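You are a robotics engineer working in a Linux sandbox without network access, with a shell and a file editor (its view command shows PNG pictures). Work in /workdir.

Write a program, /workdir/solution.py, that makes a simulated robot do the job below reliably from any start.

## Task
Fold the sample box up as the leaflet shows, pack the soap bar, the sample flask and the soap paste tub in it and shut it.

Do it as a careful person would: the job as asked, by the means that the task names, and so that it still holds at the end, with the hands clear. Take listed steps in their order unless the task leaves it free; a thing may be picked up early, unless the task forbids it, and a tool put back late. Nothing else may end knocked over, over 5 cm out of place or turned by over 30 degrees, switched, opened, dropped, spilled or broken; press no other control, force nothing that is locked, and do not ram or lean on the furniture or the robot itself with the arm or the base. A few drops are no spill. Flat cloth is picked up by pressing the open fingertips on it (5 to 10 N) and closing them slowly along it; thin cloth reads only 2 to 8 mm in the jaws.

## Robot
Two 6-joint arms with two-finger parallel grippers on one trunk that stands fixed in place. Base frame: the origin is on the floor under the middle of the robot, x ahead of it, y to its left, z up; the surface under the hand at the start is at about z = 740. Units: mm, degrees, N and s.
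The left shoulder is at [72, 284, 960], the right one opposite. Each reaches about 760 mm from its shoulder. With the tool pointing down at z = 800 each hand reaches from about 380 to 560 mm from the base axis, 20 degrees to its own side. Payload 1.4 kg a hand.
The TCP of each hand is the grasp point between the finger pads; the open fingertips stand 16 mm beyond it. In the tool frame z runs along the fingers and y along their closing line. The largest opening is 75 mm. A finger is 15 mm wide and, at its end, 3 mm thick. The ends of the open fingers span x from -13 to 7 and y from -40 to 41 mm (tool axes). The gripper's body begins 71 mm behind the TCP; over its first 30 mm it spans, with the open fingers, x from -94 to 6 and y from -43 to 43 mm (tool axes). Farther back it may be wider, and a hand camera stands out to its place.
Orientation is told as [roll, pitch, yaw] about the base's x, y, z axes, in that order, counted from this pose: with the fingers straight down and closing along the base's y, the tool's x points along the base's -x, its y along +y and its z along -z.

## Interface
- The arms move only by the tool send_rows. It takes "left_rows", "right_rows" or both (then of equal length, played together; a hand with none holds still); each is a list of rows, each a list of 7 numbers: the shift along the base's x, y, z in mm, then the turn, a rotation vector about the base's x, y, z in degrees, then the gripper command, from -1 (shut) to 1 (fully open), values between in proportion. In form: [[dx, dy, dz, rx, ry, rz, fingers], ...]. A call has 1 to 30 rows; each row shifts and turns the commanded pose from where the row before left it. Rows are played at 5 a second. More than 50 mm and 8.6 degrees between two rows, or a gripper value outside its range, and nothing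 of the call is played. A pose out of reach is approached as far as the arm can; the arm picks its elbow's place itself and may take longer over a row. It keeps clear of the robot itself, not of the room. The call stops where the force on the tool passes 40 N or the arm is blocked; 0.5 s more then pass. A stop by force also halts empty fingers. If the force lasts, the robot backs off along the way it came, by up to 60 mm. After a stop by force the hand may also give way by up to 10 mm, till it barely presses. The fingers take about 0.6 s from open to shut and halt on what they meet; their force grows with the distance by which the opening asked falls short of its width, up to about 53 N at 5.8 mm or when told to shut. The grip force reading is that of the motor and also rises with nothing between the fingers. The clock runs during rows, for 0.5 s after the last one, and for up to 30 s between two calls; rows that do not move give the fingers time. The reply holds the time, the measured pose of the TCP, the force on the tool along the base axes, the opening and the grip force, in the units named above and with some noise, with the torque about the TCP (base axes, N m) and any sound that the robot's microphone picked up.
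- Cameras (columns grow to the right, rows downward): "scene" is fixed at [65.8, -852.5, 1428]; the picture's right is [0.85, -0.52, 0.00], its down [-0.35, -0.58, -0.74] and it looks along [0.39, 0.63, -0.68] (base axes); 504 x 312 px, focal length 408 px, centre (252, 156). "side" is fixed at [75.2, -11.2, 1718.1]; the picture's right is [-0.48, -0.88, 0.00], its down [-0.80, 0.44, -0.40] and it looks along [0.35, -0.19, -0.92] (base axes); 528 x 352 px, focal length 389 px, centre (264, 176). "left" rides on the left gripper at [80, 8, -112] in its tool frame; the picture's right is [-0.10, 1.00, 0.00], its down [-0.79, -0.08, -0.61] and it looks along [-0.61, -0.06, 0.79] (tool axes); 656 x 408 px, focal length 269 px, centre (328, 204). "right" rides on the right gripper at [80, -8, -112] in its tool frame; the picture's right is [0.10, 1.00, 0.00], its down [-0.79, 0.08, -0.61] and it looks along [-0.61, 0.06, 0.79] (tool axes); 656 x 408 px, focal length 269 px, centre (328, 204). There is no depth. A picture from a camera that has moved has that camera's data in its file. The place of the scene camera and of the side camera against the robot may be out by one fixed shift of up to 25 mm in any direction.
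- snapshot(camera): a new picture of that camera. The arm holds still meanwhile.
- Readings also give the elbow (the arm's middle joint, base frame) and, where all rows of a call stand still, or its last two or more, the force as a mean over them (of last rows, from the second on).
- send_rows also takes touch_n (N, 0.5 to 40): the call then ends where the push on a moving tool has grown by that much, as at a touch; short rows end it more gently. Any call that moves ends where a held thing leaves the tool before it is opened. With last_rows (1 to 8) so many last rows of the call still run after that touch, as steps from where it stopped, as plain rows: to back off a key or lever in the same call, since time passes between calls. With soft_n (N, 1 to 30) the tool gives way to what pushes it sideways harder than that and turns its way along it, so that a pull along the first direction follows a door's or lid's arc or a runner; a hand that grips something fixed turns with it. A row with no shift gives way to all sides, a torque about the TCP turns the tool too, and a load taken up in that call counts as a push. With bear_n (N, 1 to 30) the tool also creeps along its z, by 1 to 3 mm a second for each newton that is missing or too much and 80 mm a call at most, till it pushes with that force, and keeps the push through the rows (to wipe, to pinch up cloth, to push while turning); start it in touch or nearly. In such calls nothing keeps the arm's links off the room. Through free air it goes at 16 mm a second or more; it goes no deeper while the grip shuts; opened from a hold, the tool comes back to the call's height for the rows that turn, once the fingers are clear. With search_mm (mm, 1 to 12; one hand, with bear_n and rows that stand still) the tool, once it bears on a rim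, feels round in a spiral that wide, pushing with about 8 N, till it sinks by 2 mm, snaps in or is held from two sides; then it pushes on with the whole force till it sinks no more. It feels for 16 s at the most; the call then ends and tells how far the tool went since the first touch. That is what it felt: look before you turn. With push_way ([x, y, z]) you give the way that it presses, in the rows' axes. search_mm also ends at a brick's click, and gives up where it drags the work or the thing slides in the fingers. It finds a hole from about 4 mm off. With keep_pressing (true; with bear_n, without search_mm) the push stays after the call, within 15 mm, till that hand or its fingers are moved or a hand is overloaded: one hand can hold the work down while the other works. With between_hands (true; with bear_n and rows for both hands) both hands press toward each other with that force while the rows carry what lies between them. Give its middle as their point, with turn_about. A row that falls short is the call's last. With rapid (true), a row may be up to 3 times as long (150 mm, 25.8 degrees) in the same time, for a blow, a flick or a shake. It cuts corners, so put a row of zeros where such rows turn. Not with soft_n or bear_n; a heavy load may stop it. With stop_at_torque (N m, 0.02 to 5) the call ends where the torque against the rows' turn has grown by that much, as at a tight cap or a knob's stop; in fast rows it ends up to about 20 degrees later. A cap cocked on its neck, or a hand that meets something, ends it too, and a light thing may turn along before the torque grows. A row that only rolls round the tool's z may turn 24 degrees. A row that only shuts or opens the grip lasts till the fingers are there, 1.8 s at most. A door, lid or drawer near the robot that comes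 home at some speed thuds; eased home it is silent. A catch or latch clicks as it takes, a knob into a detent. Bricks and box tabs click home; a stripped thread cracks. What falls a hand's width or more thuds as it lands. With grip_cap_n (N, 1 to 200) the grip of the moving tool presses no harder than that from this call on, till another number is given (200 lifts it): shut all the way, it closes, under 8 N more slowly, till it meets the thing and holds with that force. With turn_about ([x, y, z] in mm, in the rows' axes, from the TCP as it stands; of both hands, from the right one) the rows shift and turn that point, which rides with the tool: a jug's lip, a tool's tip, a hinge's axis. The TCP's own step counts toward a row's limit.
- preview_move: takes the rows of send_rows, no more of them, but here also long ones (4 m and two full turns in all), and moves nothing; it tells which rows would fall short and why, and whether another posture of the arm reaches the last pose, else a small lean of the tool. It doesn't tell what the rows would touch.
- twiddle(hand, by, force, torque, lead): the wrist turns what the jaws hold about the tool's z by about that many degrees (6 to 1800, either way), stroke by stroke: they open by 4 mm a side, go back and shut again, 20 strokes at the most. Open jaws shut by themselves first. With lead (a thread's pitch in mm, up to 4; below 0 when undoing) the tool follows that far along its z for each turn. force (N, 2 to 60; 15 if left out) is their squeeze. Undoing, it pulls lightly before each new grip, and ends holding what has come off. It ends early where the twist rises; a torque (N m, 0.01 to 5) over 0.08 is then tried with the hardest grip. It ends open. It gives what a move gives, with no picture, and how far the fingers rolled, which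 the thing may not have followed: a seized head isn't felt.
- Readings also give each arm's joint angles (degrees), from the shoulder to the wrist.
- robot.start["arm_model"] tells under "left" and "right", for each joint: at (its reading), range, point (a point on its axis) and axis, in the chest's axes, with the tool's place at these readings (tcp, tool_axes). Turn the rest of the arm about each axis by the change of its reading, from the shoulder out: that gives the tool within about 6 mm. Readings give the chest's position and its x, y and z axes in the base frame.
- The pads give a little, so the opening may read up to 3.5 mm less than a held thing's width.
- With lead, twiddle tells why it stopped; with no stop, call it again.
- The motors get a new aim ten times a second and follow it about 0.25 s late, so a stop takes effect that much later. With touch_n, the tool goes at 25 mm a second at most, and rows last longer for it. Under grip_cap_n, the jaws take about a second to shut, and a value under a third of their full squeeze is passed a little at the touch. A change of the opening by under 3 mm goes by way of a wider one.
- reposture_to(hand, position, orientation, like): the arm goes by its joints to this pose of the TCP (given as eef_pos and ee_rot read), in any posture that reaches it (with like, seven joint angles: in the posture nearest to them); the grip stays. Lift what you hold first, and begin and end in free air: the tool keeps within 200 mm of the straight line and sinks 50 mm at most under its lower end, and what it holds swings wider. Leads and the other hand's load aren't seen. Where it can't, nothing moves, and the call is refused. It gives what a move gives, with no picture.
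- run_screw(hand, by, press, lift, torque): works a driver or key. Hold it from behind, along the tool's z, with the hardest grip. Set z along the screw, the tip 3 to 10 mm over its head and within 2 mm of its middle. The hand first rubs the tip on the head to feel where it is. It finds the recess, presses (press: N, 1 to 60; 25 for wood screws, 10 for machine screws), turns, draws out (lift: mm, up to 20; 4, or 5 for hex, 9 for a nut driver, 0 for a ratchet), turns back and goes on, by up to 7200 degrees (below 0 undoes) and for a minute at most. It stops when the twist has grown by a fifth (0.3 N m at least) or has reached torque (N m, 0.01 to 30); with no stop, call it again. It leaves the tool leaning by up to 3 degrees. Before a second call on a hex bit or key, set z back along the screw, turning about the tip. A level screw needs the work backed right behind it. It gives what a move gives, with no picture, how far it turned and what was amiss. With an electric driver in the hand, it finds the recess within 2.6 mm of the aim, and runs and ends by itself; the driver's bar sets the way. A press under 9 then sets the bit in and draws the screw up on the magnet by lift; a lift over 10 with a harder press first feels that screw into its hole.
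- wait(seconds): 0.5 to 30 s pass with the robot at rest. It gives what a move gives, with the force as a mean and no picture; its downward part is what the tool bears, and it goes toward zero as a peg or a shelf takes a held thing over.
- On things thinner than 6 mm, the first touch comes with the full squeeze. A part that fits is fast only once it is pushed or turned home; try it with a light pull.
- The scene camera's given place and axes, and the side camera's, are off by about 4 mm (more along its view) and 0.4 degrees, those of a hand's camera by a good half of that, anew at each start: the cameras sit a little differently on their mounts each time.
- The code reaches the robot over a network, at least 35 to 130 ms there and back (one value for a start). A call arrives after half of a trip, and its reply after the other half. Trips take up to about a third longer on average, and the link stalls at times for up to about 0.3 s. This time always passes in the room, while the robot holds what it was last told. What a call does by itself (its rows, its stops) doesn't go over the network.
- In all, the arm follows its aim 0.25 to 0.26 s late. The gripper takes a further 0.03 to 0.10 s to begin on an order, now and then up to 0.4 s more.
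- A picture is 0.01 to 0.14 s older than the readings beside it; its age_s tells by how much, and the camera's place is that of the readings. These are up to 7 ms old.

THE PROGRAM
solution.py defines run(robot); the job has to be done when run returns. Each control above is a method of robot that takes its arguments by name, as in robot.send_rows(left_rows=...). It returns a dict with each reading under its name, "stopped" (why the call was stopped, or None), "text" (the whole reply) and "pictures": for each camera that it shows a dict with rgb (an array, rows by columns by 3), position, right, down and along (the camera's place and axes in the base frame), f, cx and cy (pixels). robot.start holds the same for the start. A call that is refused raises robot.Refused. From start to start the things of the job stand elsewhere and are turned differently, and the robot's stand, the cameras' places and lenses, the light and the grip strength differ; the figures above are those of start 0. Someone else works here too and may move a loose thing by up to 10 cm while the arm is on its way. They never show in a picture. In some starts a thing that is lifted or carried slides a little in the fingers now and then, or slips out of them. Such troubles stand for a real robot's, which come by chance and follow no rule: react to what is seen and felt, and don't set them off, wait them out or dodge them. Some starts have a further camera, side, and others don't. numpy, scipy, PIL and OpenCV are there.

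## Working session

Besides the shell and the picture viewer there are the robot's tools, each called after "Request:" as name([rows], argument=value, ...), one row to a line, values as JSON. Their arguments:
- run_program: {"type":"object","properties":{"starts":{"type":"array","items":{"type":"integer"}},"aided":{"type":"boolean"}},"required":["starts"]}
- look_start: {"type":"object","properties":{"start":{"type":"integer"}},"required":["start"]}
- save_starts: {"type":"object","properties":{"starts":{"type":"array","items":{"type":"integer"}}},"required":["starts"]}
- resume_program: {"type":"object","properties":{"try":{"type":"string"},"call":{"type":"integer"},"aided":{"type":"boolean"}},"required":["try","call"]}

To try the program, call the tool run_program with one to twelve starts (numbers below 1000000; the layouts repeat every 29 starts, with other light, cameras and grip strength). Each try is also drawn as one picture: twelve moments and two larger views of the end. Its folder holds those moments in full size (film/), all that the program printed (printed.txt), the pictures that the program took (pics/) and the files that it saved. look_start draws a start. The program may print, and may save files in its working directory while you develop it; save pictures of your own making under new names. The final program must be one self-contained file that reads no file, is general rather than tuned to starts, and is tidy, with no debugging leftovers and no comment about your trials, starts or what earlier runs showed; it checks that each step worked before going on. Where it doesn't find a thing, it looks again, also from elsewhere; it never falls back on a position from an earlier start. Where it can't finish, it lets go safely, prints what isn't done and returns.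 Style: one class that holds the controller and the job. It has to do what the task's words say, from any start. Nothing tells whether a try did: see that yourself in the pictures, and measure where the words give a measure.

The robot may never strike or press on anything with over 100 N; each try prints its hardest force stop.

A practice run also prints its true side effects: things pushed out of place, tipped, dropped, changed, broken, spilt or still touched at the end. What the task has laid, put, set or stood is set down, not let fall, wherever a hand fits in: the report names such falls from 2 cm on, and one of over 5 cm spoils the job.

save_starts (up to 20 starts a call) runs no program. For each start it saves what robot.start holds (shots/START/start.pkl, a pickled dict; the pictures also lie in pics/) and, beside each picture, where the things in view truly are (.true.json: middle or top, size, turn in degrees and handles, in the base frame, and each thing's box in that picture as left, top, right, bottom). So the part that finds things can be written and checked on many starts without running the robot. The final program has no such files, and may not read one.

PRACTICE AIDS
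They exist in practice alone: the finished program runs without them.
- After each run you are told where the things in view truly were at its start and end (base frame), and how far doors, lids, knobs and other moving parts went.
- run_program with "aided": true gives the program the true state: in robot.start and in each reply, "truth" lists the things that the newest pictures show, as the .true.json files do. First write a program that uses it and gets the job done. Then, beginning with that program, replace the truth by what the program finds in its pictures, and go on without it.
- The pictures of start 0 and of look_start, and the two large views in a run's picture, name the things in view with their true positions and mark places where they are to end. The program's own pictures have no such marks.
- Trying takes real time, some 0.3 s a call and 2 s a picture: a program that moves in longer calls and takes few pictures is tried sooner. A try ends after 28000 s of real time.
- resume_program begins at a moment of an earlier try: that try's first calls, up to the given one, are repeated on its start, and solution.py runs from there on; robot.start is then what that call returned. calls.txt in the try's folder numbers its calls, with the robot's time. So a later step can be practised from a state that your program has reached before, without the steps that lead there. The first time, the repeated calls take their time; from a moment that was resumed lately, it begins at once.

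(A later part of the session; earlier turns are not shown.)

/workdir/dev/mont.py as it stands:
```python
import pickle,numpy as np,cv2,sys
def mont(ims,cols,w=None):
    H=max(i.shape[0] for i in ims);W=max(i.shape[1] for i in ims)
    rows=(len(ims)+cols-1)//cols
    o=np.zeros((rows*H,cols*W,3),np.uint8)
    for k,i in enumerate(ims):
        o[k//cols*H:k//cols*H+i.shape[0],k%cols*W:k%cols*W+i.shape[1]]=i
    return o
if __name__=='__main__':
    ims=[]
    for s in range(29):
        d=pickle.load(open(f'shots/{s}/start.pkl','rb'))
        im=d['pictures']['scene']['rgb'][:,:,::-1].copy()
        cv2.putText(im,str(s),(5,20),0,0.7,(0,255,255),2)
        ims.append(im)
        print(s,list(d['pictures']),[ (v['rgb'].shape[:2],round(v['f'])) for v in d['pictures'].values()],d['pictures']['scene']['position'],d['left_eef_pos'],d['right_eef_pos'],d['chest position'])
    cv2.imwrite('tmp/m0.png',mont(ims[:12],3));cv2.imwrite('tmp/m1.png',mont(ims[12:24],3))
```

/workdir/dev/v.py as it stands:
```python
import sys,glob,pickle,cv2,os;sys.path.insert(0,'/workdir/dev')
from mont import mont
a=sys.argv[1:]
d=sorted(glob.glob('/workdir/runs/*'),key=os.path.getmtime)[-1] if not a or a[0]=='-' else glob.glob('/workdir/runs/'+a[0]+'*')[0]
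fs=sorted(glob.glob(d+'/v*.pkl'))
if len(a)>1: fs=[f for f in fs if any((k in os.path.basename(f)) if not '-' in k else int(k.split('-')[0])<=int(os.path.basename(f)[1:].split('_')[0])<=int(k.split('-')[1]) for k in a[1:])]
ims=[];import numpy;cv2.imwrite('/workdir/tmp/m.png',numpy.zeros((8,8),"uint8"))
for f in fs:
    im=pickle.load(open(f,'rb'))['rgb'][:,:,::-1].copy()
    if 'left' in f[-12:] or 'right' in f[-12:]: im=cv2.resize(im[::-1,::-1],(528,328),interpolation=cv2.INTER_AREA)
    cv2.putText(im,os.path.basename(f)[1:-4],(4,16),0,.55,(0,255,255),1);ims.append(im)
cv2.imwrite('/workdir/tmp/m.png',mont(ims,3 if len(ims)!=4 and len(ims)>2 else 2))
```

```bash
cd /workdir && dev/l | grep -E "calib|table|seen" | cut -c1-130 | tail -5; dev/l cal | cut -c1-150 | sed 's/  */ /g'
```

```text
  fit_blank seen 564 [-0.1 -0.8  0.4  0.1 -0.  -0. ] 0.2s
  calib [426.7 211.4  21.1] rms 0.60 [0. 0. 0. 0. 0. 0.] [ 0.  -0.5  0.8  3.8  1.3  0.5]
  fit_blank seen 468 [-2.1  3.2 -1.2 -0.2 -0.3  0.2] 0.2s
  calib [426.6 211.8  21.2] rms 0.67 [0. 0. 0. 0. 0. 0.] [0.  0.1 0.3 3.8 1.2 0.5]
table [[  1.   0.   0. 735.]
/workdir/runs/030_start3
 way left cost 0.06 base [-91.5 0. 1.4] z [ 0. 0. -1.] x [0. 1. 0.]
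--- trial left side 3 20 12
35 85.3 L aim[-122 0 30] e[-2.8 2.3 -2.1] F[0 0 1] w52 
36 86.8 L aim[-122 0 4] e[-3.2 3.2 -0.1] F[-1 0 8] w52 
37 88.0 L aim[-112 0 4] e[-11.3 3.5 -0.9] F[-7 2 8] w52 
outer at 8.4
38 88.8 L aim[-112 0 4] e[-10.9 3.1 -0.8] F[-9 1 7] w52 
outer at 8.0
39 89.7 L aim[-123 0 1] e[-2.8 3.1 0.3] F[-1 2 10] w52 
40 91.1 L aim[-123 0 1] e[-4.2 2.9 -1. ] F[ 1 2 23] w52 
41 96.7 L aim[-123 0 1] e[-6.5 3. -1.3] F[-1 2 22] w41 box(428 199 741 y21 t0)
42 look left 
43 99.0 L aim[-116 0 4] e[-1.5 1.6 -0.9] F[-1 1 21] w17 box(427 198 741 y21 t0)
44 look left 
45 100.6 L aim[-116 0 4] e[-20.7 5. 5.7] F[-4 -1 9] w63 box(427 197 741 y21 t0)
46 102.0 L aim[-120 0 47] e[-2.3 -3.6 -1.1] F[-1 0 -2] w64 box(428 198 741 y21 t0)
47 look left 
 way left cost 0.06 base [-91.5 0. 1.4] z [ 0. 0. -1.] x [0. 1. 0.]
--- trial left side 3 20 18
48 103.4 L aim[-122 0 30] e[-1.8 0.3 -0.3] F[ 2 -2 -1] w52 
49 105.0 L aim[-122 0 4] e[-3.3 3.8 -5.2] F[1 0 2] w52 
50 106.1 L aim[-112 0 4] e[-8.3 1.5 -4.8] F[-7 3 1] w52 
outer at 5.4
51 106.9 L aim[-112 0 4] e[-7.8 1.1 -4.8] F[-8 2 2] w52 
outer at 4.9
52 107.8 L aim[-119 0 1] e[-2.4 1.2 -2.1] F[-4 2 8] w52 
53 109.2 L aim[-119 0 1] e[-3. 1.5 -3. ] F[-4 0 18] w52 
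54 114.8 L aim[-119 0 1] e[-3.3 1.6 -3.1] F[-5 1 21] w51 box(427 198 741 y21 t0)
55 look left 
56 116.8 L aim[-118 0 5] e[ 4.7 0.2 -1.5] F[-1 1 19] w29 box(426 197 741 y21 t0)
57 look left 
58 118.4 L aim[-118 0 5] e[-9.4 3.2 3.4] F[-2 -1 9] w64 
59 120.1 L aim[-120 0 47] e[-2.4 -2.1 -1.3] F[-1 0 -3] w64 
60 look left 
 way left cost 0.06 base [-91.5 0. 1.4] z [ 0. 0. -1.] x [0. 1. 0.]
--- trial left side 0 24 20
61 121.6 L aim[-123 0 30] e[-2.7 0.4 -1.7] F[ 2 -3 -1] w50 
62 123.2 L aim[-123 0 3] e[-2.4 3.7 -5. ] F[ 0 -1 2] w50 
63 124.3 L aim[-113 0 3] e[-6.5 0.7 -5.4] F[-7 3 3] w50 box(427 197 741 y21 t0)
outer at 3.5
64 125.2 L aim[-113 0 3] e[-6. 0.5 -5.3] F[-8 1 1] w50 
outer at 3.0
65 126.1 L aim[-119 0 1] e[-1.9 0.5 -1.8] F[-2 2 7] w50 
66 127.7 L aim[-119 0 1] e[-3.2 0.9 -2.7] F[-2 1 23] w50 
67 133.3 L aim[-119 0 1] e[-3.5 1. -2.8] F[-4 -1 26] w48 box(427 197 742 y21 t0)
68 look left 
69 134.9 L aim[-115 0 5] e[ 0.3 -0.3 -0.9] F[-1 0 24] w33 box(426 197 741 y21 t0)
70 look left 
71 136.7 L aim[-115 0 5] e[-11.7 2.3 3.5] F[-4 -3 9] w64 
72 138.2 L aim[-120 0 47] e[-1.7 -2.7 -1.5] F[-1 -1 -2] w64 box(427 197 741 y21 t0)
73 look left 
74 141.0 L aim[-110 87 310] e[-1. -0.7 2.2] F[ 0 -1 -3] w64 
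 way left cost 0.23 base [91.5 25. 1.4] z [ 0. -0.2 -1. ] x [-0. 1. -0.2]
--- trial right side 0 15 12
75 144.6 L aim[123 25 31] e[-1.2 1.5 -1.2] F[-6 2 0] w49 
76 146.2 L aim[123 25 4] e[-4.3 2.3 -2.3] F[-3 2 7] w48 
77 147.3 L aim[113 25 4] e[ 2.6 3.4 -3.8] F[9 0 2] w49 
outer at -0.3
78 148.1 L aim[113 25 4] e[-0.2 2.3 -3.7] F[8 0 3] w49 
outer at -3.2
79 149.2 L aim[113 25 2] e[-12.6 3.9 -3.1] F[ 4 -2 5] w49 box(413 192 742 y20 t0)
80 150.3 L aim[113 25 2] e[-12.6 5. -4.7] F[ 4 -2 12] w49 box(413 192 741 y20 t0)
81 155.9 L aim[113 25 2] e[-12.5 4.8 -4.7] F[ 1 -1 12] w47 
82 look left 
83 158.1 L aim[108 25 6] e[-16. 6. -6.] F[ 0 -1 13] w24 box(416 193 741 y20 t0)
84 look left 
85 159.5 L aim[108 25 6] e[ 3.3 3.4 -0.1] F[ 1 -1 0] w63 
86 160.9 L aim[119 25 48] e[-0.9 0.4 -2.2] F[ 0 -1 -2] w64 
87 look left 
 way left cost 0.17 base [91.5 0. 1.4] z [ 0. -0.2 -1. ] x [-0. 1. -0.2]
--- trial right side 0 20 18
88 162.3 L aim[123 0 31] e[-0.6 -2. -1.3] F[-7 3 0] w49 
89 163.9 L aim[123 0 4] e[-6. -0.6 -2.4] F[0 0 6] w49 
90 165.1 L aim[113 0 4] e[ 0.8 -0.2 -4.1] F[ 9 -2 2] w49 
outer at -2.2
91 166.0 L aim[114 0 2] e[ 0.1 0. -2.7] F[ 6 -3 4] w49 box(414 193 741 y20 t0)
92 167.4 L aim[114 0 2] e[-0.3 2.6 -4.8] F[ 5 -2 16] w49 
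93 168.3 L aim[114 0 2] e[-1.3 2.7 -5. ] F[ 0 0 17] w46 box(415 193 741 y20 t0)
94 look left 
95 170.2 L aim[108 0 6] e[-5.1 3.9 -6.9] F[ 1 0 15] w24 box(417 193 741 y20 t0)
96 look left 
97 171.8 L aim[108 0 6] e[8.5 0.9 0.4] F[ 2 -1 1] w64 box(411 192 741 y19 t0)
98 173.2 L aim[119 0 48] e[-1.9 1.8 -3. ] F[ 0 -1 -2] w64 box(407 192 742 y18 t0)
99 look left 
 way left cost 0.15 base [91.5 25. 1.4] z [ 0. 0. -1.] x [-0. 1. 0.]
--- trial right side 3 24 20
100 174.6 L aim[122 25 30] e[0.7 0.6 2. ] F[-7 3 0] w52 
101 176.2 L aim[122 25 4] e[-1.3 1.5 -3.2] F[ 2 -2 4] w52 
102 177.3 L aim[112 25 4] e[ 5.5 2.3 -4.6] F[ 9 -1 2] w52 
outer at 2.5
103 178.1 L aim[112 25 4] e[ 2.3 2.1 -4.5] F[ 9 -1 2] w52 
outer at -0.7
104 179.1 L aim[114 25 1] e[ 1.4 0.9 -3.5] F[ 6 -1 5] w52 box(407 192 741 y18 t0)
105 180.6 L aim[114 25 1] e[ 1.2 0.9 -6.2] F[ 3 0 19] w52 
106 186.2 L aim[114 25 1] e[ 0.1 1.4 -6.1] F[ 2 1 19] w44 
107 look left 
108 189.2 L aim[109 25 4] e[-15. 3.4 -9.2] F[-1 1 17] w0 box(410 192 741 y19 t0)
109 look left 
110 191.0 L aim[109 25 4] e[ 4.9 0.2 -0.1] F[ 1 1 -1] w64 box(401 190 741 y18 t0)
111 192.4 L aim[120 25 47] e[-1.2 0.5 -2.2] F[ 0 0 -2] w64 box(395 189 742 y18 t0)
112 look left 
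113 195.6 L aim[-81 79 310] e[-4.5 0.1 2.8] F[2 0 2] w64 
 way left cost 0.90 base [-87. 157. 1.4] z [ 0. 0.2 -1. ] x [0. 1. 0.2]
--- trial left lid wing 6 20 10
114 198.7 L aim[-111 157 30] e[-6.6 4.9 -4.8] F[1 0 2] w44 
115 200.3 L aim[-111 157 4] e[-5.7 2.7 -2.3] F[1 0 1] w44 
116 201.4 L aim[-101 157 4] e[ 8.2 -5.9 -1.9] F[-3 1 2] w44 box(399 189 741 y16 t0)
outer at -11.3
117 202.2 L aim[-92 157 2] e[ 4. -5.5 -2.2] F[-3 0 5] w44 box(400 190 742 y15 t0)
118 203.6 L aim[-92 157 2] e[ 2.2 -5.6 -2.9] F[-2 -1 19] w45 box(399 190 750 y15 t4)
119 207.1 L aim[-92 157 2] e[-22.7 -17.8 -18.6] F[1 0 1] w0 box(345 173 766 y14 t24)
120 look left 
121 look left 
122 209.0 L aim[-92 157 2] e[-13.1 0.8 -8.7] F[-1 0 -3] w54 box(246 170 682 y-7 t54)
123 210.6 L aim[-110 157 47] e[ 5.3 -2.7 0.8] F[ 1 -1 -2] w54 heard: thud box(-44 336 30 y-173 t170)
124 look left 
```

```bash
cd /workdir && dev/l | head -24 | cut -c1-130 | grep -v look; python3 dev/v.py - 4-17 042 055 068
```

```text
/workdir/runs/030_start3
2 2.6 L aim[ 289  251 1050] e[-3.1 -3.   3.7] F[1 0 2] w75  
3 4.5 R aim[ 289 -251 1050] e[-3.8 -2.5  4.8] F[1 2 3] w75  
5 8.2 L aim[-38 -10 127] e[ 1.1 -2.1 -3. ] F[-4  4 -1] w75  
  fit_blank seen 0 [0. 0. 0. 0. 0. 0.] 0.0s
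7 13.5 L aim[-42  52 109] e[-1.3  0.6 -0.2] F[ 2 -2 -1] w75  
  fit_blank seen 0 [ 1.7  1.2 -0.9 -0.1 -2.  -0.9] 0.0s
10 21.5 L aim[-89  -2  97] e[-3.6  1.3 -6.3] F[ 0 -1  2] w75  
  fit_blank seen 0 [0. 0. 0. 0. 0. 0.] 0.0s
12 27.8 L aim[28 38 47] e[-0.8  0.9 -2.6] F[-4  0  1] w75  
  fit_blank seen 0 [0. 0. 0. 0. 0. 0.] 0.0s
14 31.3 L aim[-46 -36 121] e[-2.2 -0.9 -4.1] F[ 1 -4 -1] w75  
  fit_blank seen 0 [0. 0. 0. 0. 0. 0.] 0.0s
17 40.3 L aim[ 0 27 63] e[-2.5  1.9 -3.9] F[0 0 2] w75  
  fit_blank seen 108 [-0.1  0.1 -6.8 -0.4 -1.9 -2.9] 0.2s
19 45.0 L aim[-124  104  310] e[-1.8  1.1  3.5] F[ 1  1 -2] w75  
```

View /workdir/tmp/m.png

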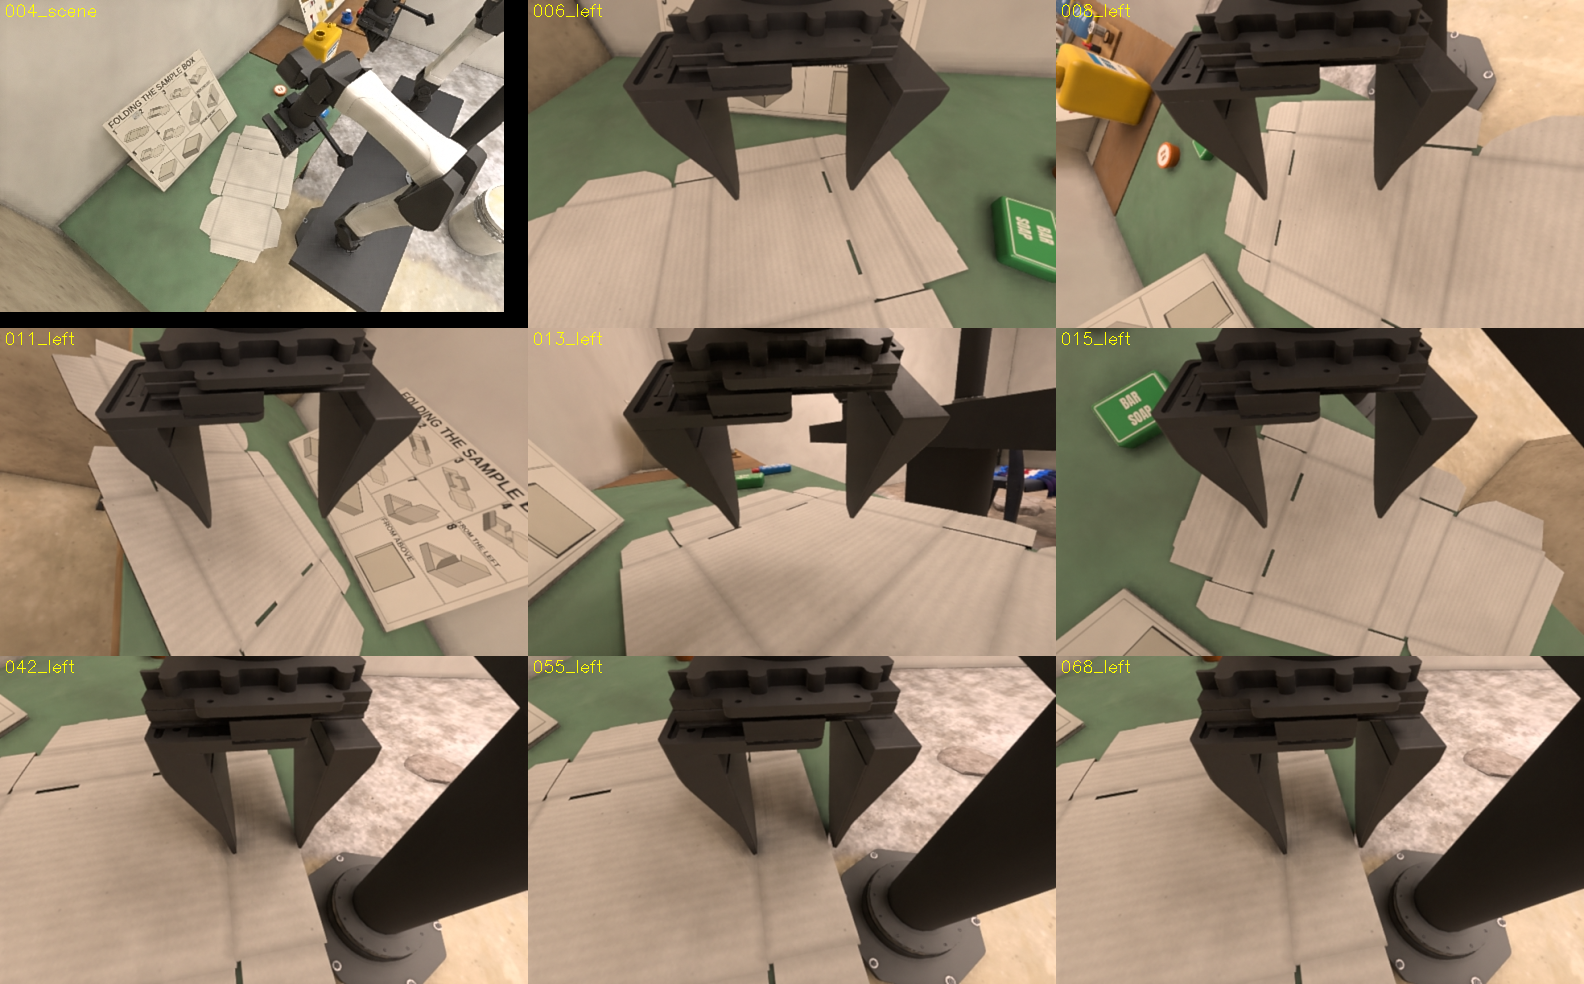

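```bash
cd /workdir && tail -32 runs/021_start7/solution.py | head -30; dev/l "" 021 | cut -c1-90 | sed 's/  */ /g' | head -40
```

```text
def azv(az): return turn(EZ,az)@EX
def ang(c,n): return c.T[{v:k for k,v in SH.items()}[n]]['now']

import base64,zlib
STATE=zlib.decompress(base64.b64decode(b'eJzdXAlcjNv7n7SorNl3gxBqTGm1nSMUbVTUpchUU9M6NTNpEUIUBtHY15tEIUKU0nmpKEJRtiytWkRKCun2n+Wdlklm+t3r73d/5+MzM97znGd/vud5z/ROkMzeR7YE/ljLUWHLOlDc3Zkc48FsqSUc3gVFJsXDy51KtKf78f8v40nxoHLaXWbLOVA9WQwqZwVHxRCuDuIzM4R6BPxDiAr/A5Utw3QJwKmcCvBJx1X4B3kCTiXtT/HlGEJjwf/ZMiwXdxbHmMBWdKLTWXYsupddgIBHCFEoQFew1Ictz6RTvIj2FAZPV5pcm//T5PlrNmQI1mA0odwQP8FimiKfwFKo/kKh+tq4YrSehnC+YJbWy5hA6y2iRLZQCTkXT6aLIxVXQanVU0R8gi3NtQL3lhe+fHqLt3Tb6eMg1McuqFUN3Dc+7J44cyd3CtMNF9j+Gm735gW43XYtcrzayVkmvD5f+EGr1W7M8UTndmcI7e7Nd7YXhcmiElk+9rg6oldxhTYuxhWyhD9WyFhoeMuHNgoJ1f25Qgr2FAc3oi83o3FdBrSJRescrpG3kMFSTMhJmLiyHvTVVCaHLcvyYXhy32Uofi5MfgBBUaFh7ICAQkNQ8W7zqATzKkMCPrirvFxW01mCODNW4TwtoChzaU86N9+D8GVsBSbNh2VH96J6ClZa4ea38PVhS7u7OLZ4t9Ui3lXcFpowiPai4miqQitoJDEG0Mh8XvQCnMWyDrw0Wohp0zpTtrc71YlFdGLQPVlEakthDm2rd3sC3ATfi3iCrAoSEcvuTqN4OrpTeRHgk/qTcVKKqIYUUXOR0FzUmbmrhcxWEESYcc0VRqlzc3vxreEnF26tEDKHiJrcQtQeQF0wXIERogp0MLwFxCaLklL+gZx1x63DdDsoIshZ4TJJcrY3w8WZ1t4xImkgQoCngY8QIJ1OiIZjDu4FFh4x6CxK0iH84rN9dQHOw7GDPEmyXRB+biUSfV08nXErO0S+ZR43cpXQwYuCOjPSRjhj2iHUHXJcaFuLtaJGUoS2WYoyk6ykBaESsbJjLEXNpAtt8ICdmUlfhc+00HYeS6GZqDMzPYU83Ij/iZkK/Fi12coHiMaRP4cbx8Btwsw7GNfl+DBxfbEFHfJBEsUVBe5vo/nADrFpq3oAhktZgYmK67LP/QtwFn904CWJ6vK8nOF2Ll644v3b72+CKVxtW6FzXFaJihKm03ICPuMqSvIfQMMqIQ/nAlF5EkVFsMW1tCNG7aLSZpJmwmexBpeCzSWIijNvUd1S3Ka2VBDhEzgvnQ68rFs3tT86U70/X0O6uyO3mLmZT3Fyp7KEAfrRFB6goDO4MEYY/mH7AlyqoMcLgPh1GhH/4BWGE3CbTgNcrR/0eLtoQtXkeS4j8vrpNltt26xpmW+/y64V9p/Goh75yc75E0e32znX4npiRh2Yd73b6yMo2PYdlBF7WIeSbtNCCTIoaAguvaWFbom6GV4gQQfwmQ5JRul6lq3DcB4dmlyJskzRxdOTymjbrw9sd+/UMomn1zphh2jewTxh/a/HZ7AlHc3rcme4Fm9FMBNRZpJ0hj7c21+qIMw0WZoSbTBtJG0cjU47TLOhadO20mbTJtE20PxpVNp1bqPHoFIc8a2V3Z3JTV8vqiPHjHszTPVjcf4o6EYgOLjTHdymEzU1SFqKvM3Ijkp1svOiM6cTbTT0NEm6qsRpWuokPVWinq46SXeFkMaOQWdxSdRJGqpENW0SmfuqQVLHp3n/6AwHKp9gmiqRzHtRI5M0W+dZdIa3D4+Ae5mswZ8l6wjetHAqXxdHFm06UUeLpCm44Mxw4erPEPImk9QF113pLtyEpXg6c1taHkd1gbxpPN3IPNXUydokLVWiDpmkrUrU1eNZo6auQZomtMbdnu7LXaitSdLkmkvW4C1U19DQ4NnLr4l2TtHlOUVtmo4Oj7WeLrktFe4WMp8Et11bON3GLdN4+vA8wiPQbUPQzi8CGrLAeWRNIZnQMZokPfxKB8+Q8YkOrtHiR5TnB9wzZL5nNHk+0RVYpq5NahEldI0en0BtGlmXpI77RgunIfJlMInciqL7EilEXjEQKfZ0HxaR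RePeq9Pp7hOZxAAi3YmXDpp8sWo8ueQVig40KpNF5DrWheVC9xRYLUgGrhQ9LW6khDQUP74B3Hwi46rzGKjyXM0zQ/SC8OqKFVz85ac4xxDOF8AJu2fbPMfvq92zuOM+9z7hLyfeMIQ7Y/kfqOwebTJecN/zaRp/GGJD8ALGCFn85VRB394SaAF5nWDSEDzG16HnB3njEFVwU9sadsHmwAngIcgaQxQnbJKihfRtCoNrjwWfzyF2v47VwTEEiYJFbKUONcIXgykL5g0xBfyDEGO47c4J/IN5FO4NK3+cWKW9Kvz8ELhw8VABCWQUC8yE4cP5H7heaVdEuMfPCbyC+Qo39Z1RuMd7tq0mgQ8rcB1RizMFQrjMe7cvLgH3nrgpQle3cKDi+6Co06OFAo4lmPPcbogiBWHgJkCbquN5PVHg1/4/KL0297L9OhagwO9TcUmwJ25Kq9+XEYUbXyJOYyVMNbKTMB3bFKbAVmucGGPOwVeFDxNsFuypXaxQAUOKcLfDT8e4Pm5fqAKXZQpdlii0aEczHpM2Rcuj5YfwI6H9Vta6p/GmW652oGs/3YGOym2ZWAwfbmhoaT5saf5B8iBPHw8vf5KdA51BJXn4uLNcKAwGxZ/D7mnHoDrQPZncBQ4sTjgXG/iUHHZ3T0cBSTjHmLCZM1fKnhPCseCoGEsZyxjLbOHQPrNlHVn+XlTeom5OupytoYJ5abbUTI6ZmZlRM3fwX4wJLI791rlBs3Y0DCMTioHpgWUNbFSBhJonhivd2KGzGuLXgZBOOF80fgxzdJkmJPxwfBTQEUM6mW+l43DV4PaFvATgdgD8OHA9xTWB24r2sXThNURm3C6X6UVx4Fk1yULQ+fKOhri9Kq+6OWwpbw6tjtbAcwntq9Ahcps5rlJSBMLWueRNVbZDianzoduo9Ap/57mwKbTHJGLeYjiodNKMJ9mWMFVp683T06zg9RX5mYHzLiO+TrIsKsOD+SPGxn234Kz1CdIiFv9j46MwEkESvkusx8dhhdlN5tXi6IK6qIeoFLF6YKPl/joXdRd1Mi3Cv4WfhPIl18PvyV9fZN/fEtWjEzmd+kPMEK9HWE7iPI+gYHF2CvUQpZNwSJynYuS3+oNfLXIO3CJlUH5QLnxgwisx6G25msc4/2oQNnz7qptLU9Hr9Csj3jgkosYIi+3KF3Wgz7Gvc/Z/uY1iX84hmUytQpPtpRdd6vESqSZRR8Y/s4bq1XLJ4OxeJB2b4T8q8SVYGvPSed++KjTG5VSG6Sn8UOontgsq28udBybGBLYM78bjBzpLt2DHkLWBY+z6WLHgJYNL9Y+o82GG/1iShj4bCqz2pfKA64cgIYdbHapP5L42yL87nf7wg8QgkfOxSi9L9RxQaa7v9gnViF03tXKffz3zLijXzyhQdc0Gfbf6HlVeWdvpusrkyjgHx5vAbOX4jwvmdYMTc99SN1hLYVYHLTIqd/fv4Mgb8XunP9nVG7tdZ90racorQFKwOrjxZgGYdmL4TuuN6ci7yBF139enZd3ArO6fHqS/ATVXlf03aBYi1cvGsvov89HonD81ihSSkOrDCtP1zgVg+YCPY0ZkDea708feVZHrKgHEu/bifnTtzXvpw335Kb5Pe3GkNEd6LtR6tPSvGlsAExuLPO5MtII3FN9fGz7IFObVVWemmC+FiZPP5RPj5vOFuQ76Mdf/H3CXsMi7Du4E04hSQtF1ScFdUj1EhgR6bKt8SqzKlBTcxW0ynQzxemxaV5/rmhctSteJnE79IWaI16OvqZVs7LLIfyW4u478Yam0A3bpV8VXsurKQd+Id7OHxRcAbcOIGIshT4Cckdog3/0GmGXRkpAjciVgNok5obdKKboXn/R4QeAL1BhePKHm/VK4/2TylejaUPCnxwTprFmFgDLExyekrhKdOrxixqJTnlCc3Xw9lbm6GBNcx/9Q3TaYTs+Oi+q/iQX3ZCefHe8P4S03n21v324T4IJqJ7jQHs8HDZupO2i/2CaqZZT6f/t4fHAucthqkD1rjPg4bSFaj0oIPYaIARMcr33LBv19G86+6fa503WPni1MaD5SBJbs0544PFgBLn47ajvT4AsyHptYcqpOqYP/FPafkq3w640puqkWOsY0IIXtqUMbXuSgvittdA4+qQVeVYxg8wLFlnWP30S/zhheCnIm67+KmNEE0j8+eU9JqECfU66fPMWRw9DMQt1ZabLQ8q7B+ZIcpb+H5/fUyXO3nFkIc9PSy1aHAXhmc9L45XOtoNvWC90UKabwmQn1HlXBGt46pWHXjTYf+/14/suadYKD2basxCvi8fxiTmNtqP8va9azX5J22g3K/u14rmg3cNkg9m5J8fyXNevh0StTsrfskdDfHfSQcPzjeA4kxXPdjVuVo6e/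AcNZJEfa7DKUlfM80uXba/R0ckru07OL4eBD7F7dy96hkOP1Llr78tGG1d22Xrl2H6VQJo+VO2wBj5aNHZgdEIkS4x5+2DymECQ9OzNpbXMlyo+q2JCl+w/jucuN6Yw/m5lw8ihD43cyc6D82EkTTFK7hOfJUz6/0H8sOS6MWR+dOXz3A7DF33vQiGDx+8C5c/WVMubPwNobFVrH9C6h62Mn7Oo2tfP7gZPhXvdnaD8BsTPubz7eJAOHb9L6FKUsh50LmDbnzZHWPls4rEuzqjzCumMjasZn1Zt+Ab2srmXDyc2gfzQsWXriFQgOUb5ykNa3ZZ3UunHTh7yoB3L9tb369XmOgliVH0eo1CFPONRgyJpa5AtOqu2KkoYbnu0dbzBuwN/D8zk27I8bowxhsMqynYNGL4CfTx5PsXtpDvNvx03YvtsQJugXN+Vts4Gnm+bE7ugx+H+5P395If71kpndoBgynO+vO3yB+iOWUAlJndGJ8P91hy+e8RnZ8oFPfnt/HuF8RNH+Ztq/Dc8l7s8L/Jx3lVe9B68X5JZqTMxFKQ0KaMKtNKAZaVD7UqoWUIO7Jw84kIAIpOWP1pqXosP10+MCY8qQk/QfW9Ln68PraeBQbE4eWJfuTx4QUQpuzky6F1RWgnpUsraYnaRCcXZ3Cc/3hE8be2x9APRz0xpVu340dvDSmu7Zm7Z2Bc9D3ryceeyI5LgQ5NnXSelSEurW/b1Rs3Xn5ybCcW5S7sxGdwyQK6a6bx90F8Rccf86elfn/bn9wUemJO8KQHl065Wcigy8qPHUdplKA7p6dAQxIaRfB/+Vp8uvfbZIHqugvR4TEFWMku5dMFmuWgxCTsbp71jfANzzHq1fSW5dRzIO2NjzTTd4kOLSJLs/Exz2nB0j06MYDS1+w3a3rUVl37csH/eHInwnn15eN7HX38Nz5oj1W54kAXgrw1hlU/1UmLwvzy41cAU8MT8mmegxB+qYBGfrS5nDwn0qp3RDVf8L+vNfhudBzTp+RVOlMHFkXdRDZEhweOwnXbF2af5v78+LBtMytUc9/u14nqBjMCD20u1/23mLxP25PSGsRGfSe6DwbYWaW81ZgFZcnjph9As0LGS8++GjS+CIB/vnjTiejbQuzpIfrfYWXXw1YInl5lK0+Az5W49TTrCiJ7x8iJmLJmgqTq4glAEdnUOB1jeLkcPIt3ZJuc5QnN1dwvP0tyMD+l9kwBlrFzf71y6BBlZ17ulju9SfXyA7DKkzFo/LwjHiKbk2jhALpO8R1Xo87RyXhUPtrFTkd+unoE/s5+fXnK6BB/N6+zoP7byvDy3qJ3MiOhPYbkvzcQ0rBzXWzn+UnJTFNhjsynVwGdDBfyVFGfnzL3THPg70Jmy6VQj26S+8HsSRgjMJ/RnnZStA912fnK4m9GhZpy311eECOx8cxlQ2FFgkA+2BGUfvur1ESmr2cwYYF6HQskcF61dVAeletRXfZYZ2gudsWf436xzxkE5IPDL9uaIRfBX9qNw/ch5syF0zcONSM1gdOHhE+iILeNq7kLx3jxXcPT8lcpnTDfT7If2XHbmQk6/Z9tn25bd/P0qIHNi8NfrSb2/R5Z4o7wl/jP12SA96qGQ4ttHhf7ZFtzG9a20LLqDu72MerLEoB9Ni6WaNl0uAdOxV2sPty7GoPrSFfqXV4Npnw61S+66Av3ZP8rg9ahZSO5nTY7buHMiGx5KsH8ag8hEF1AMRJaDuELq32akcEVPH7TUs9Ybi7O4SpEescTm2bwALWm2bvHlmGYSra7W/9FzO7gqkp8QkazzMkfwIfWPKArKfLAdpjvw+Y8eVcrHrbMP+mHrAOBOdSpli6TY0D1WobcsZRfvU6bokz4N3+qgeA+Vb8xWLyX2hx4bRcb5FteD8erWx15d2PEKPyjsYp/q+O5Y2PtPcvqgCMWY6zn8e2YyKQtQ37pf7DCJHDZbViGs9cpk9S2H/3lM54PgBqcG+tdJwivazPnvGV4Psqec/nrmtiD0YvmhObpoMTDL/Hm52Q7GzFj1eohY9cg7lwLY7JlCh4UTTJVsjqFJDspVTMIJ3Dozc8NjQEj7efCtfOcsKvr04ZtwCM4P/ghb9l+G51433OVseSkMxZEFd1ENkSHDkcvLPmlCZ5N/+9y4LjR0q89/G/Pa/d3Fw7UVUCAn+t+G5xC0644u+QzOqQHn+pspTNApAqfbVO2kvHwPmp6tayTH6mHpqkC+tqQhkFtrMGOxdCqzWqoUu3PYSFAwuODymQBtzqNmW1E1tD0gqunffblUhWBWUoRTwqhJlPLMCytZ0KM7uLuH53rAzs9a5sODGaxdt9tobQ7BmzUGTsi616I+swnIPMyXHha0B0nujVueAiPnJJalR4tex7gdHVK1MR9f1th37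3s8b3NEr/ixlU9fpOni02Wlr7BvUy9S/qs9MWcgOjsBibOLA6eeTZl+aO7CD/3zXsI4p2/XEPptsyCIlN4LPl9TCnJQa0bgB/fc0LK9HChQ3y7K5ci3r1Od5l9zQLECG1Hm1d4d+Aeknz6ZW1uajPt2LXPJv16MP+SqE/Lqe2Kv6A93T6jv9SlQyPKcNG65y0MAQzox3O43NMYKfL4xaVdzLCDb5j52na2YJXznH1zYoLIVbX+g/OT3e4H/5CH2xTslCVqwEeC6jPCn5Q8wvO3KBhZdmVLon/XY8n2FaTCx5Gv3b8XxknxnfPk6OltDf/zVHLhL352u7D4Zq48vAprN+lC+9ikBNc0jw8jXPwTRUOOOdrTG2ZaT/znkD34LFT54tWBNWjCIK12z4kPEM6TGicm/GLoFnI0+sUQs5CA7B3QsDbhaCoTuX1agdqUQGIftvx2/+h/HcIKTx6pPNLMh5vsL6gZ0xjJl97v6S3tu7gufWY16+DnOVHBfSP0lbm8Vkoqk9+xMepYv/k8XztUoZTS9SkfyU3cxmnThgGzyH6HOv86OazMfvepZoRwDtYJ+TsQOawcoH+b0mmLxEd9bFYSylwR385/qmlytw7IlpjHz+zJf+Du1efyAu0+AjYuw+Oz5e8xLadzHS/i6l9avUnKNfjP+0egFqA8MaqF41IIcSf0FvWRoKSLpz23l1FdrNyM6eXFIGLLck5WgnDvl7eP7w/a5Hj2MhlJ2w2bDppglUzBs3WOOTMQwPND6lrGEKbaBuqurVxbCwaOG6GXVD/gv681+G5yZk7Mu9ffJQDBnO9xeet0y0m048eE3S85ZfdoT+ZJvU2gU19377eUtSVtB7Tp+MfxueS9yfK+YuGsLYdRVsYz2sVBxRAizo2tYmSeVg3+HIagbDArvpoht1T+EDaAxYMjuj4TGKzH5fuD39FtCnFS8oWrsU6//JdtzZJXmgLuBe3cL7b0FQn4z8CzeL0RQjWo/N3f7hr0Q56dOTe50MgIvOpz9TjNeCq0eN16igdOkr0S++vaevdpf8CH3ezkH0crMUcL2Gdl7WT4J1If4nXs1JQZN7n7gZ+/EFMil7s6upvvN94L7i9gN5SgVIbb7Wh5z6r+CrSfKY7VoNYPiyzZP2aXTEc4/1uScK1klhx0gpUassq1BSzMbjB+7KYcVHF1c4BX8AaSablxEOth6hL+35bs4MnyeInJQ36MbJr2DEK/3nEXbfwHEtt499Jn1Bu8ob/ywfrwAPz5cxt4nq+/fw/BoFzSsYZw7H/EEnHEldAOM+bxyZeXwxnHPYbnVmqjHEDEdusx5kA3dYpo8oKh71X9Cf/7LzFpj11G9tXjcohixIhJ+E8iXXg3CycWu/zPO/Hc/f2nz6Fqh0/7fj+dGbmIM9TP23nbdI3J+HSjOL9oamI+m5adFTbpWAR8F186ZjZYA1Pt5c9d1SzP7Y/UnT970HF2SXnvmy/Cm47i5f5UdIRt7P5h2nXrODLg8OzJpZkIfOfy1zql9ZCiwLBxVYq5Si+MgdKYpu//BXoq/XrWCdWegN+4UcXft0jQ3UjPF7757ZJTwnU24vehYvvs8WjuqJK+6ppqSj5bscPXqtEx8nTohq3MuEVJRYOHZ7WmIWmFeZ9UaqvvPz8+zqD6Yvzr0B9HHpAc8mEmBAoParQ1veo9Us18m2Dh3xvMrIqYZ+VxqLv77ootz4dLT//IVlE2ETUti1MGvYyVtIJ+vFFvmnrefuA8pL39479Ap4n7l6Xkm7G6zSxfzcij6i+PWcuLkVjSgnOG17/YESxFKgzDVRFP7JIpUtQ+E9x8nDc/5ft7TiO+8nKjx/9PBW+ycbnBrV3VOrkdtm+dXXj4SBsFdnVXPvpYDZey5tXuDKgGVTjtzZRuWAvdlNxZnfqsGUMf0jm4yOgdDRgeeNRq6G1/vd3mJ7OgVN+RjqVKJ/AuQaLz5WilWjvEVnNlbm7OzglvYDf2RNmuLi8fNnXI3HhaYaVY3Drt0inS6vIWARnPDcXjI28NLxTNvluyxgUtrZm2o0Kzj5dc2sQ9LKmOBJONFn9KV9Kf4/l4OrhTp5B6LvfDkyLIY4/cVlo+gQ8PXyYdJ+FMAWvkSJ+Mg7MVwc+I+M/1RHwcPtT8B9/iPxdUDw1Ps7cIj/ZHlFh3eBju4U5g+fEGzlm0azf7vzljJW4LxwV2CgAjZ7b5bnwFPL4R6m1e4hUeZwqHls2kiWFfy85OmsxngVDLfd/ZfESpbKYNAZP2A8qIXxxeWzZdxkUg6A5PToSZr+hcBUIcZsSvM7oKOfODRzsRJ0XKN8lyR7C/xVPlPT6YY0/PbVYeZQMhv4RridZi1JAe5PQ+pknErA0ZDuF0a9fgOWxe/OTKBlgu/KXsHKizBg5+z7Ncgx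AjxQLwu5aL4fkMGhT3n9EYgpuqa93+4yaAwNvfoyigwvEnvMffGkCqmEqJjm9c1BMozP5hbZz0Gad7MU0TkR1eWDZZPvJuAPdDNZvIfGxZT7pBtDXn5trgbBVR/qhu63Aba5rpdr/GyR19nAc917aMDv24yxmXdtEGlUnGIml25sz7kH6h8HolLvDYtOGQ2EtiNvvVI0tAVE6fxF8k8DQZmHcUkGl45AK16fRn7X2WkhoX0MPOg+4pFpUFRcY+/RiaiWfPDCJvUK5Kqw0uh4QDHKPrZX77GsJTT5ckBm9bNqIHPY03jPvcvorXfBYbfqWFS3d6u+3eAxkBbEHHxjBQQvBmo1jw4vRpfCDBO2L64AGQEzMix3rsQkUZXbMMe3R1XXP7qJ3aqNdud+N26qRoWLlmBHNcKQvBHMOZnIASd9zJVMZzLgzkN7aEN0dyH5h0qXMxqrwdy1Gp4Dy44A6uvC2yQbXyzpkdTr2il70fHUyITU8CMAPb6b0LuxGsWsD9v14KxkmOpq90M925SPTuS8HgqPSdirkTv/mkjuAc/Z7HfNc14Gw1zmIp2/LGCI8QqXO0esYLaeJ3PNWZLgjMapW5tfxnB1FidDwtJsmefL8JSMq+SDz9Xnx3HrGpS6BorT7T8BUddN4rhakDNq8sKnYoPn672/ENoTolNaA6PHLIPvdzxfFJdgAZ8VW8jQdKzgyuxj8dCBLIjVtl8Snd0/5NoGPUMe9rAnvIoGWO9+fUOPXQHXzzYtKQSlICtkaPwagy8g4QWJHWdRD8wCx5qtmF8ERkWPCN5x+ApQcPbevjgJAdbQAnV7lyIw67SVgmJTPkjYGZuskpcMNpm6/uk7MxF8XeW/V+btflDvdvnbladnwQSjP0NnlSOgZ71gRMWsRECY7Jqjk9MLnp32VdnIWw67SU0aF/A9GzWfLm5YmpUOjnNOpppPr0HzsT3uc+5cEkTggPiqvnZ5/dftf1WDrEdZE3Z7LkVfTn+PDJ8Vjgoq1ZZPfKQBK9cVmBgHLwGFF6NkPnMhkWm+uE6ZQUNvDRp2lzi9Q3/V7yWEzw4HO0LJERcBDUxa1d8zmMuPYHboSJ97w7CfZx9e1cfF60l0enVQr3ciWOY9oQlNrUCvZaMbZq0tRpoG5QpHb1nCfR7r/4zh4qbV0f4JQy5eBuTz+qRVzbHgdemQ1+9NRmKO8gPS4yOM0KiLM9893luMRi8ZVcE0qwBGRJRv6m4nkZ4+9j5sOf7vEPB+8uSntwrCX2IR/uJKb4sBOXsyjfj9LaX1xwx8SP8HB6ppEQ=='))
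def run(robot):
    c=Dev(robot,STATE)
    if not STATE: calib(c)
    h='left'
    def Q(u,z,tilt,w,f,V=0):
        "f=-1: point is on the pad of the -u finger, +1: +u finger"
        R=ori(lean(0,tilt),azv(90));s=np.sign(R[0,1])
        return c.box@frame(R,(u,V,z))@shift(0,-f*s*w/2,0)
    s=np.sign(ori(lean(0,0),azv(90))[0,1])
    for P,cap in ((15,8),(20,14),(12,5)):
        c.box=on_table(*c.true_place())
        w=64
        c.swing({h:Q(-83,40,2.5,w,1)},w)
        c.move(h,Q(-83,9,2.5,w,1),speed=30);c.settle(h,1.5)
        c.move(h,Q(-83,2.8,2.5,w,1),speed=20)
        c.move(h,push=(0,0,-P),at=s*20)
        c.look(h)
        c.grip(h,0,grip_cap_n=cap)
        w=c.reading[h+'_width']
        c.look(h)
        for t in (0,-3,-6,-10,-15,-22,-30,-40): c.move(h,Q(-83,2.8,t,w,1),push=(0,0,-P),at=s*w/2,speed=20)
        c.look(h)
        a=ang(c,'Ls')
        c.move(h,width=70,grip_cap_n=200)
        c.move(h,Q(-83,40,-20,70,1))
/workdir/runs/021_start7
24 46.7 L aim[-115 0 39] e[-1.6 2. -0.6] F[3 7 1] w64 box(360 25 741 y54 t0)
25 48.5 L aim[-115 0 8] e[-2.4 1.7 0.3] F[1 0 2] w64 box(360 25 741 y54 t0)
26 49.5 L aim[-115 0 8] e[ 0.8 2.2 -1.9] F[2 6 1] w64 box(360 25 741 y54 t0)
27 50.5 L aim[-115 0 8] e[-0.6 0.5 -1.8] F[ 0 0 -1] w64 box(360 25 741 y54 t0)
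28 51.5 L aim[-115 0 8] e[ 0.4 0.8 -1.3] F[-1 0 -1] w64 box(360 25 741 y54 t0)
29 52.5 L aim[-115 0 1] e[ 0.4 -1.6 2.5] F[0 4 2] w64 box(360 25 742 y54 t0)
30 53.9 L aim[-115 0 1] e[-0.2 -1.2 -1.5] F[ 2 3 16] w64 Ls=-2.3 box(360 25 743 y5
31 look left Ls=-2.3 box(360 25 743 y54 t0)
32 59.6 L aim[-115 0 1] e[-6. -3.6 -2.1] F[ 0 1 15] w7 box(361 26 741 y54 t0)
33 look left box(361 26 741 y54 t0)
34 61.9 L aim[-86 0 3] e[-30.7 -3. -3.8] F[-7 -2 10] w0 box(361 26 741 y54 t0)
35 62.9 L aim[-86 0 3] e[-29. -2.8 -4.1] F[-7 -4 10] w0 box(362 27 741 y54 t0)
36 63.9 L aim[-86 0 3] e[-25.2 -3.1 -4.3] F[-6 -1 9] w0 box(364 31 741 y55 t0)
37 64.8 L aim[-86 0 3] e[-21.4 -2.7 -4.4] F[-6 -3 10] w0 box(366 34 741 y55 t0)
38 66.0 L aim[-86 0 4] e[-19. -2.7 -5. ] F[-6 -4 10] w0 box(367 36 741 y55 t0)
39 67.2 L aim[-86 0 4] e[-9.3 -2.6 -5.8] F[-3 -1 6] w0 box(370 43 742 y56 t0)
40 68.6 L aim[-86 0 5] e[-8.5 -2.5 -6.5] F[-3 0 14] w0 box(370 44 741 y56 t0)
41 70.0 L aim[-86 0 5] e[-8.4 -2.4 -7.7] F[-4 0 12] w0 box(371 44 741 y56 t0)
42 look left box(371 44 741 y56 t0)
43 71.5 L aim[-86 0 5] e[-25.9 -1.2 19.8] F[-4 3 7] w70 Lbe=0.6 box(372 47 741 y5
44 73.1 L aim[-116 0 52] e[-3.7 -0.2 -3.3] F[ 0 0 -3] w70 Lbe=0.6 box(373 49 741 y5
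45 74.7 L aim[-115 0 39] e[ 1.3 -0.9 1.6] F[3 6 1] w64 Lbe=0.6 box(373 49 741 y56 t
46 76.5 L aim[-115 0 8] e[ 1.2 -1.9 0.7] F[1 0 2] w64 Lbe=0.6 box(373 49 741 y56 t
47 77.5 L aim[-115 0 8] e[ 1.8 -1.8 -0.8] F[1 1 1] w64 Lbe=0.6 box(373 49 741 y56 t
48 78.5 L aim[-115 0 8] e[ 0.6 4.2 -2.5] F[-1 -7 -1] w64 Lbe=0.6 box(373 49 742 y5
49 79.5 L aim[-115 0 8] e[-0.4 2.9 -1.3] F[ 1 2 -2] w64 box(373 49 742 y56 t0)
50 80.5 L aim[-115 0 1] e[-3. -2. 3.2] F[0 1 2] w64 box(373 49 742 y56 t0)
51 82.0 L aim[-115 0 1] e[-3.4 -1.8 -4.1] F[-1 2 20] w64 box(373 49 741 y56 t0)
52 look left box(373 49 741 y56 t0)
53 87.7 L aim[-115 0 1] e[-2.7 -1.9 -4. ] F[-1 3 21] w63 box(373 49 741 y56 t0)
54 look left box(373 49 741 y56 t0)
55 88.6 L aim[-114 0 3] e[-3.5 -1.5 -4.9] F[-3 -3 16] w62 Ls=2.1 box(373 49 741 y56
56 89.6 L aim[-114 0 4] e[-3. -1.2 -5. ] F[-3 -4 16] w62 Ls=5.9 box(373 49 741 y56
57 90.6 L aim[-114 0 6] e[-2.6 -0.9 -5.1] F[-3 -3 16] w62 Ls=9.9 box(373 49 741 y56
58 91.7 L aim[-114 0 8] e[-1.5 -0.6 -5.1] F[-2 -3 16] w59 box(373 49 741 y56 t0)
59 92.7 L aim[-113 0 11] e[ 3.8 -0.8 -7.2] F[-2 -4 16] w46 box(373 48 741 y56 t0)
60 93.9 L aim[-112 0 15] e[ 9.5 -0.3 -11.9] F[ 0 -2 11] w26 box(372 46 741 y56 t0)
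61 95.3 L aim[-110 0 18] e[ 13.8 -0.4 -19.6] F[ 1 -1 13] w0 box(369 41 741 y55 t0)
62 96.8 L aim[-107 0 23] e[ 12.4 0.1 -25.5] F[ 0 -1 14] w0 box(369 41 741 y55 t0)
```

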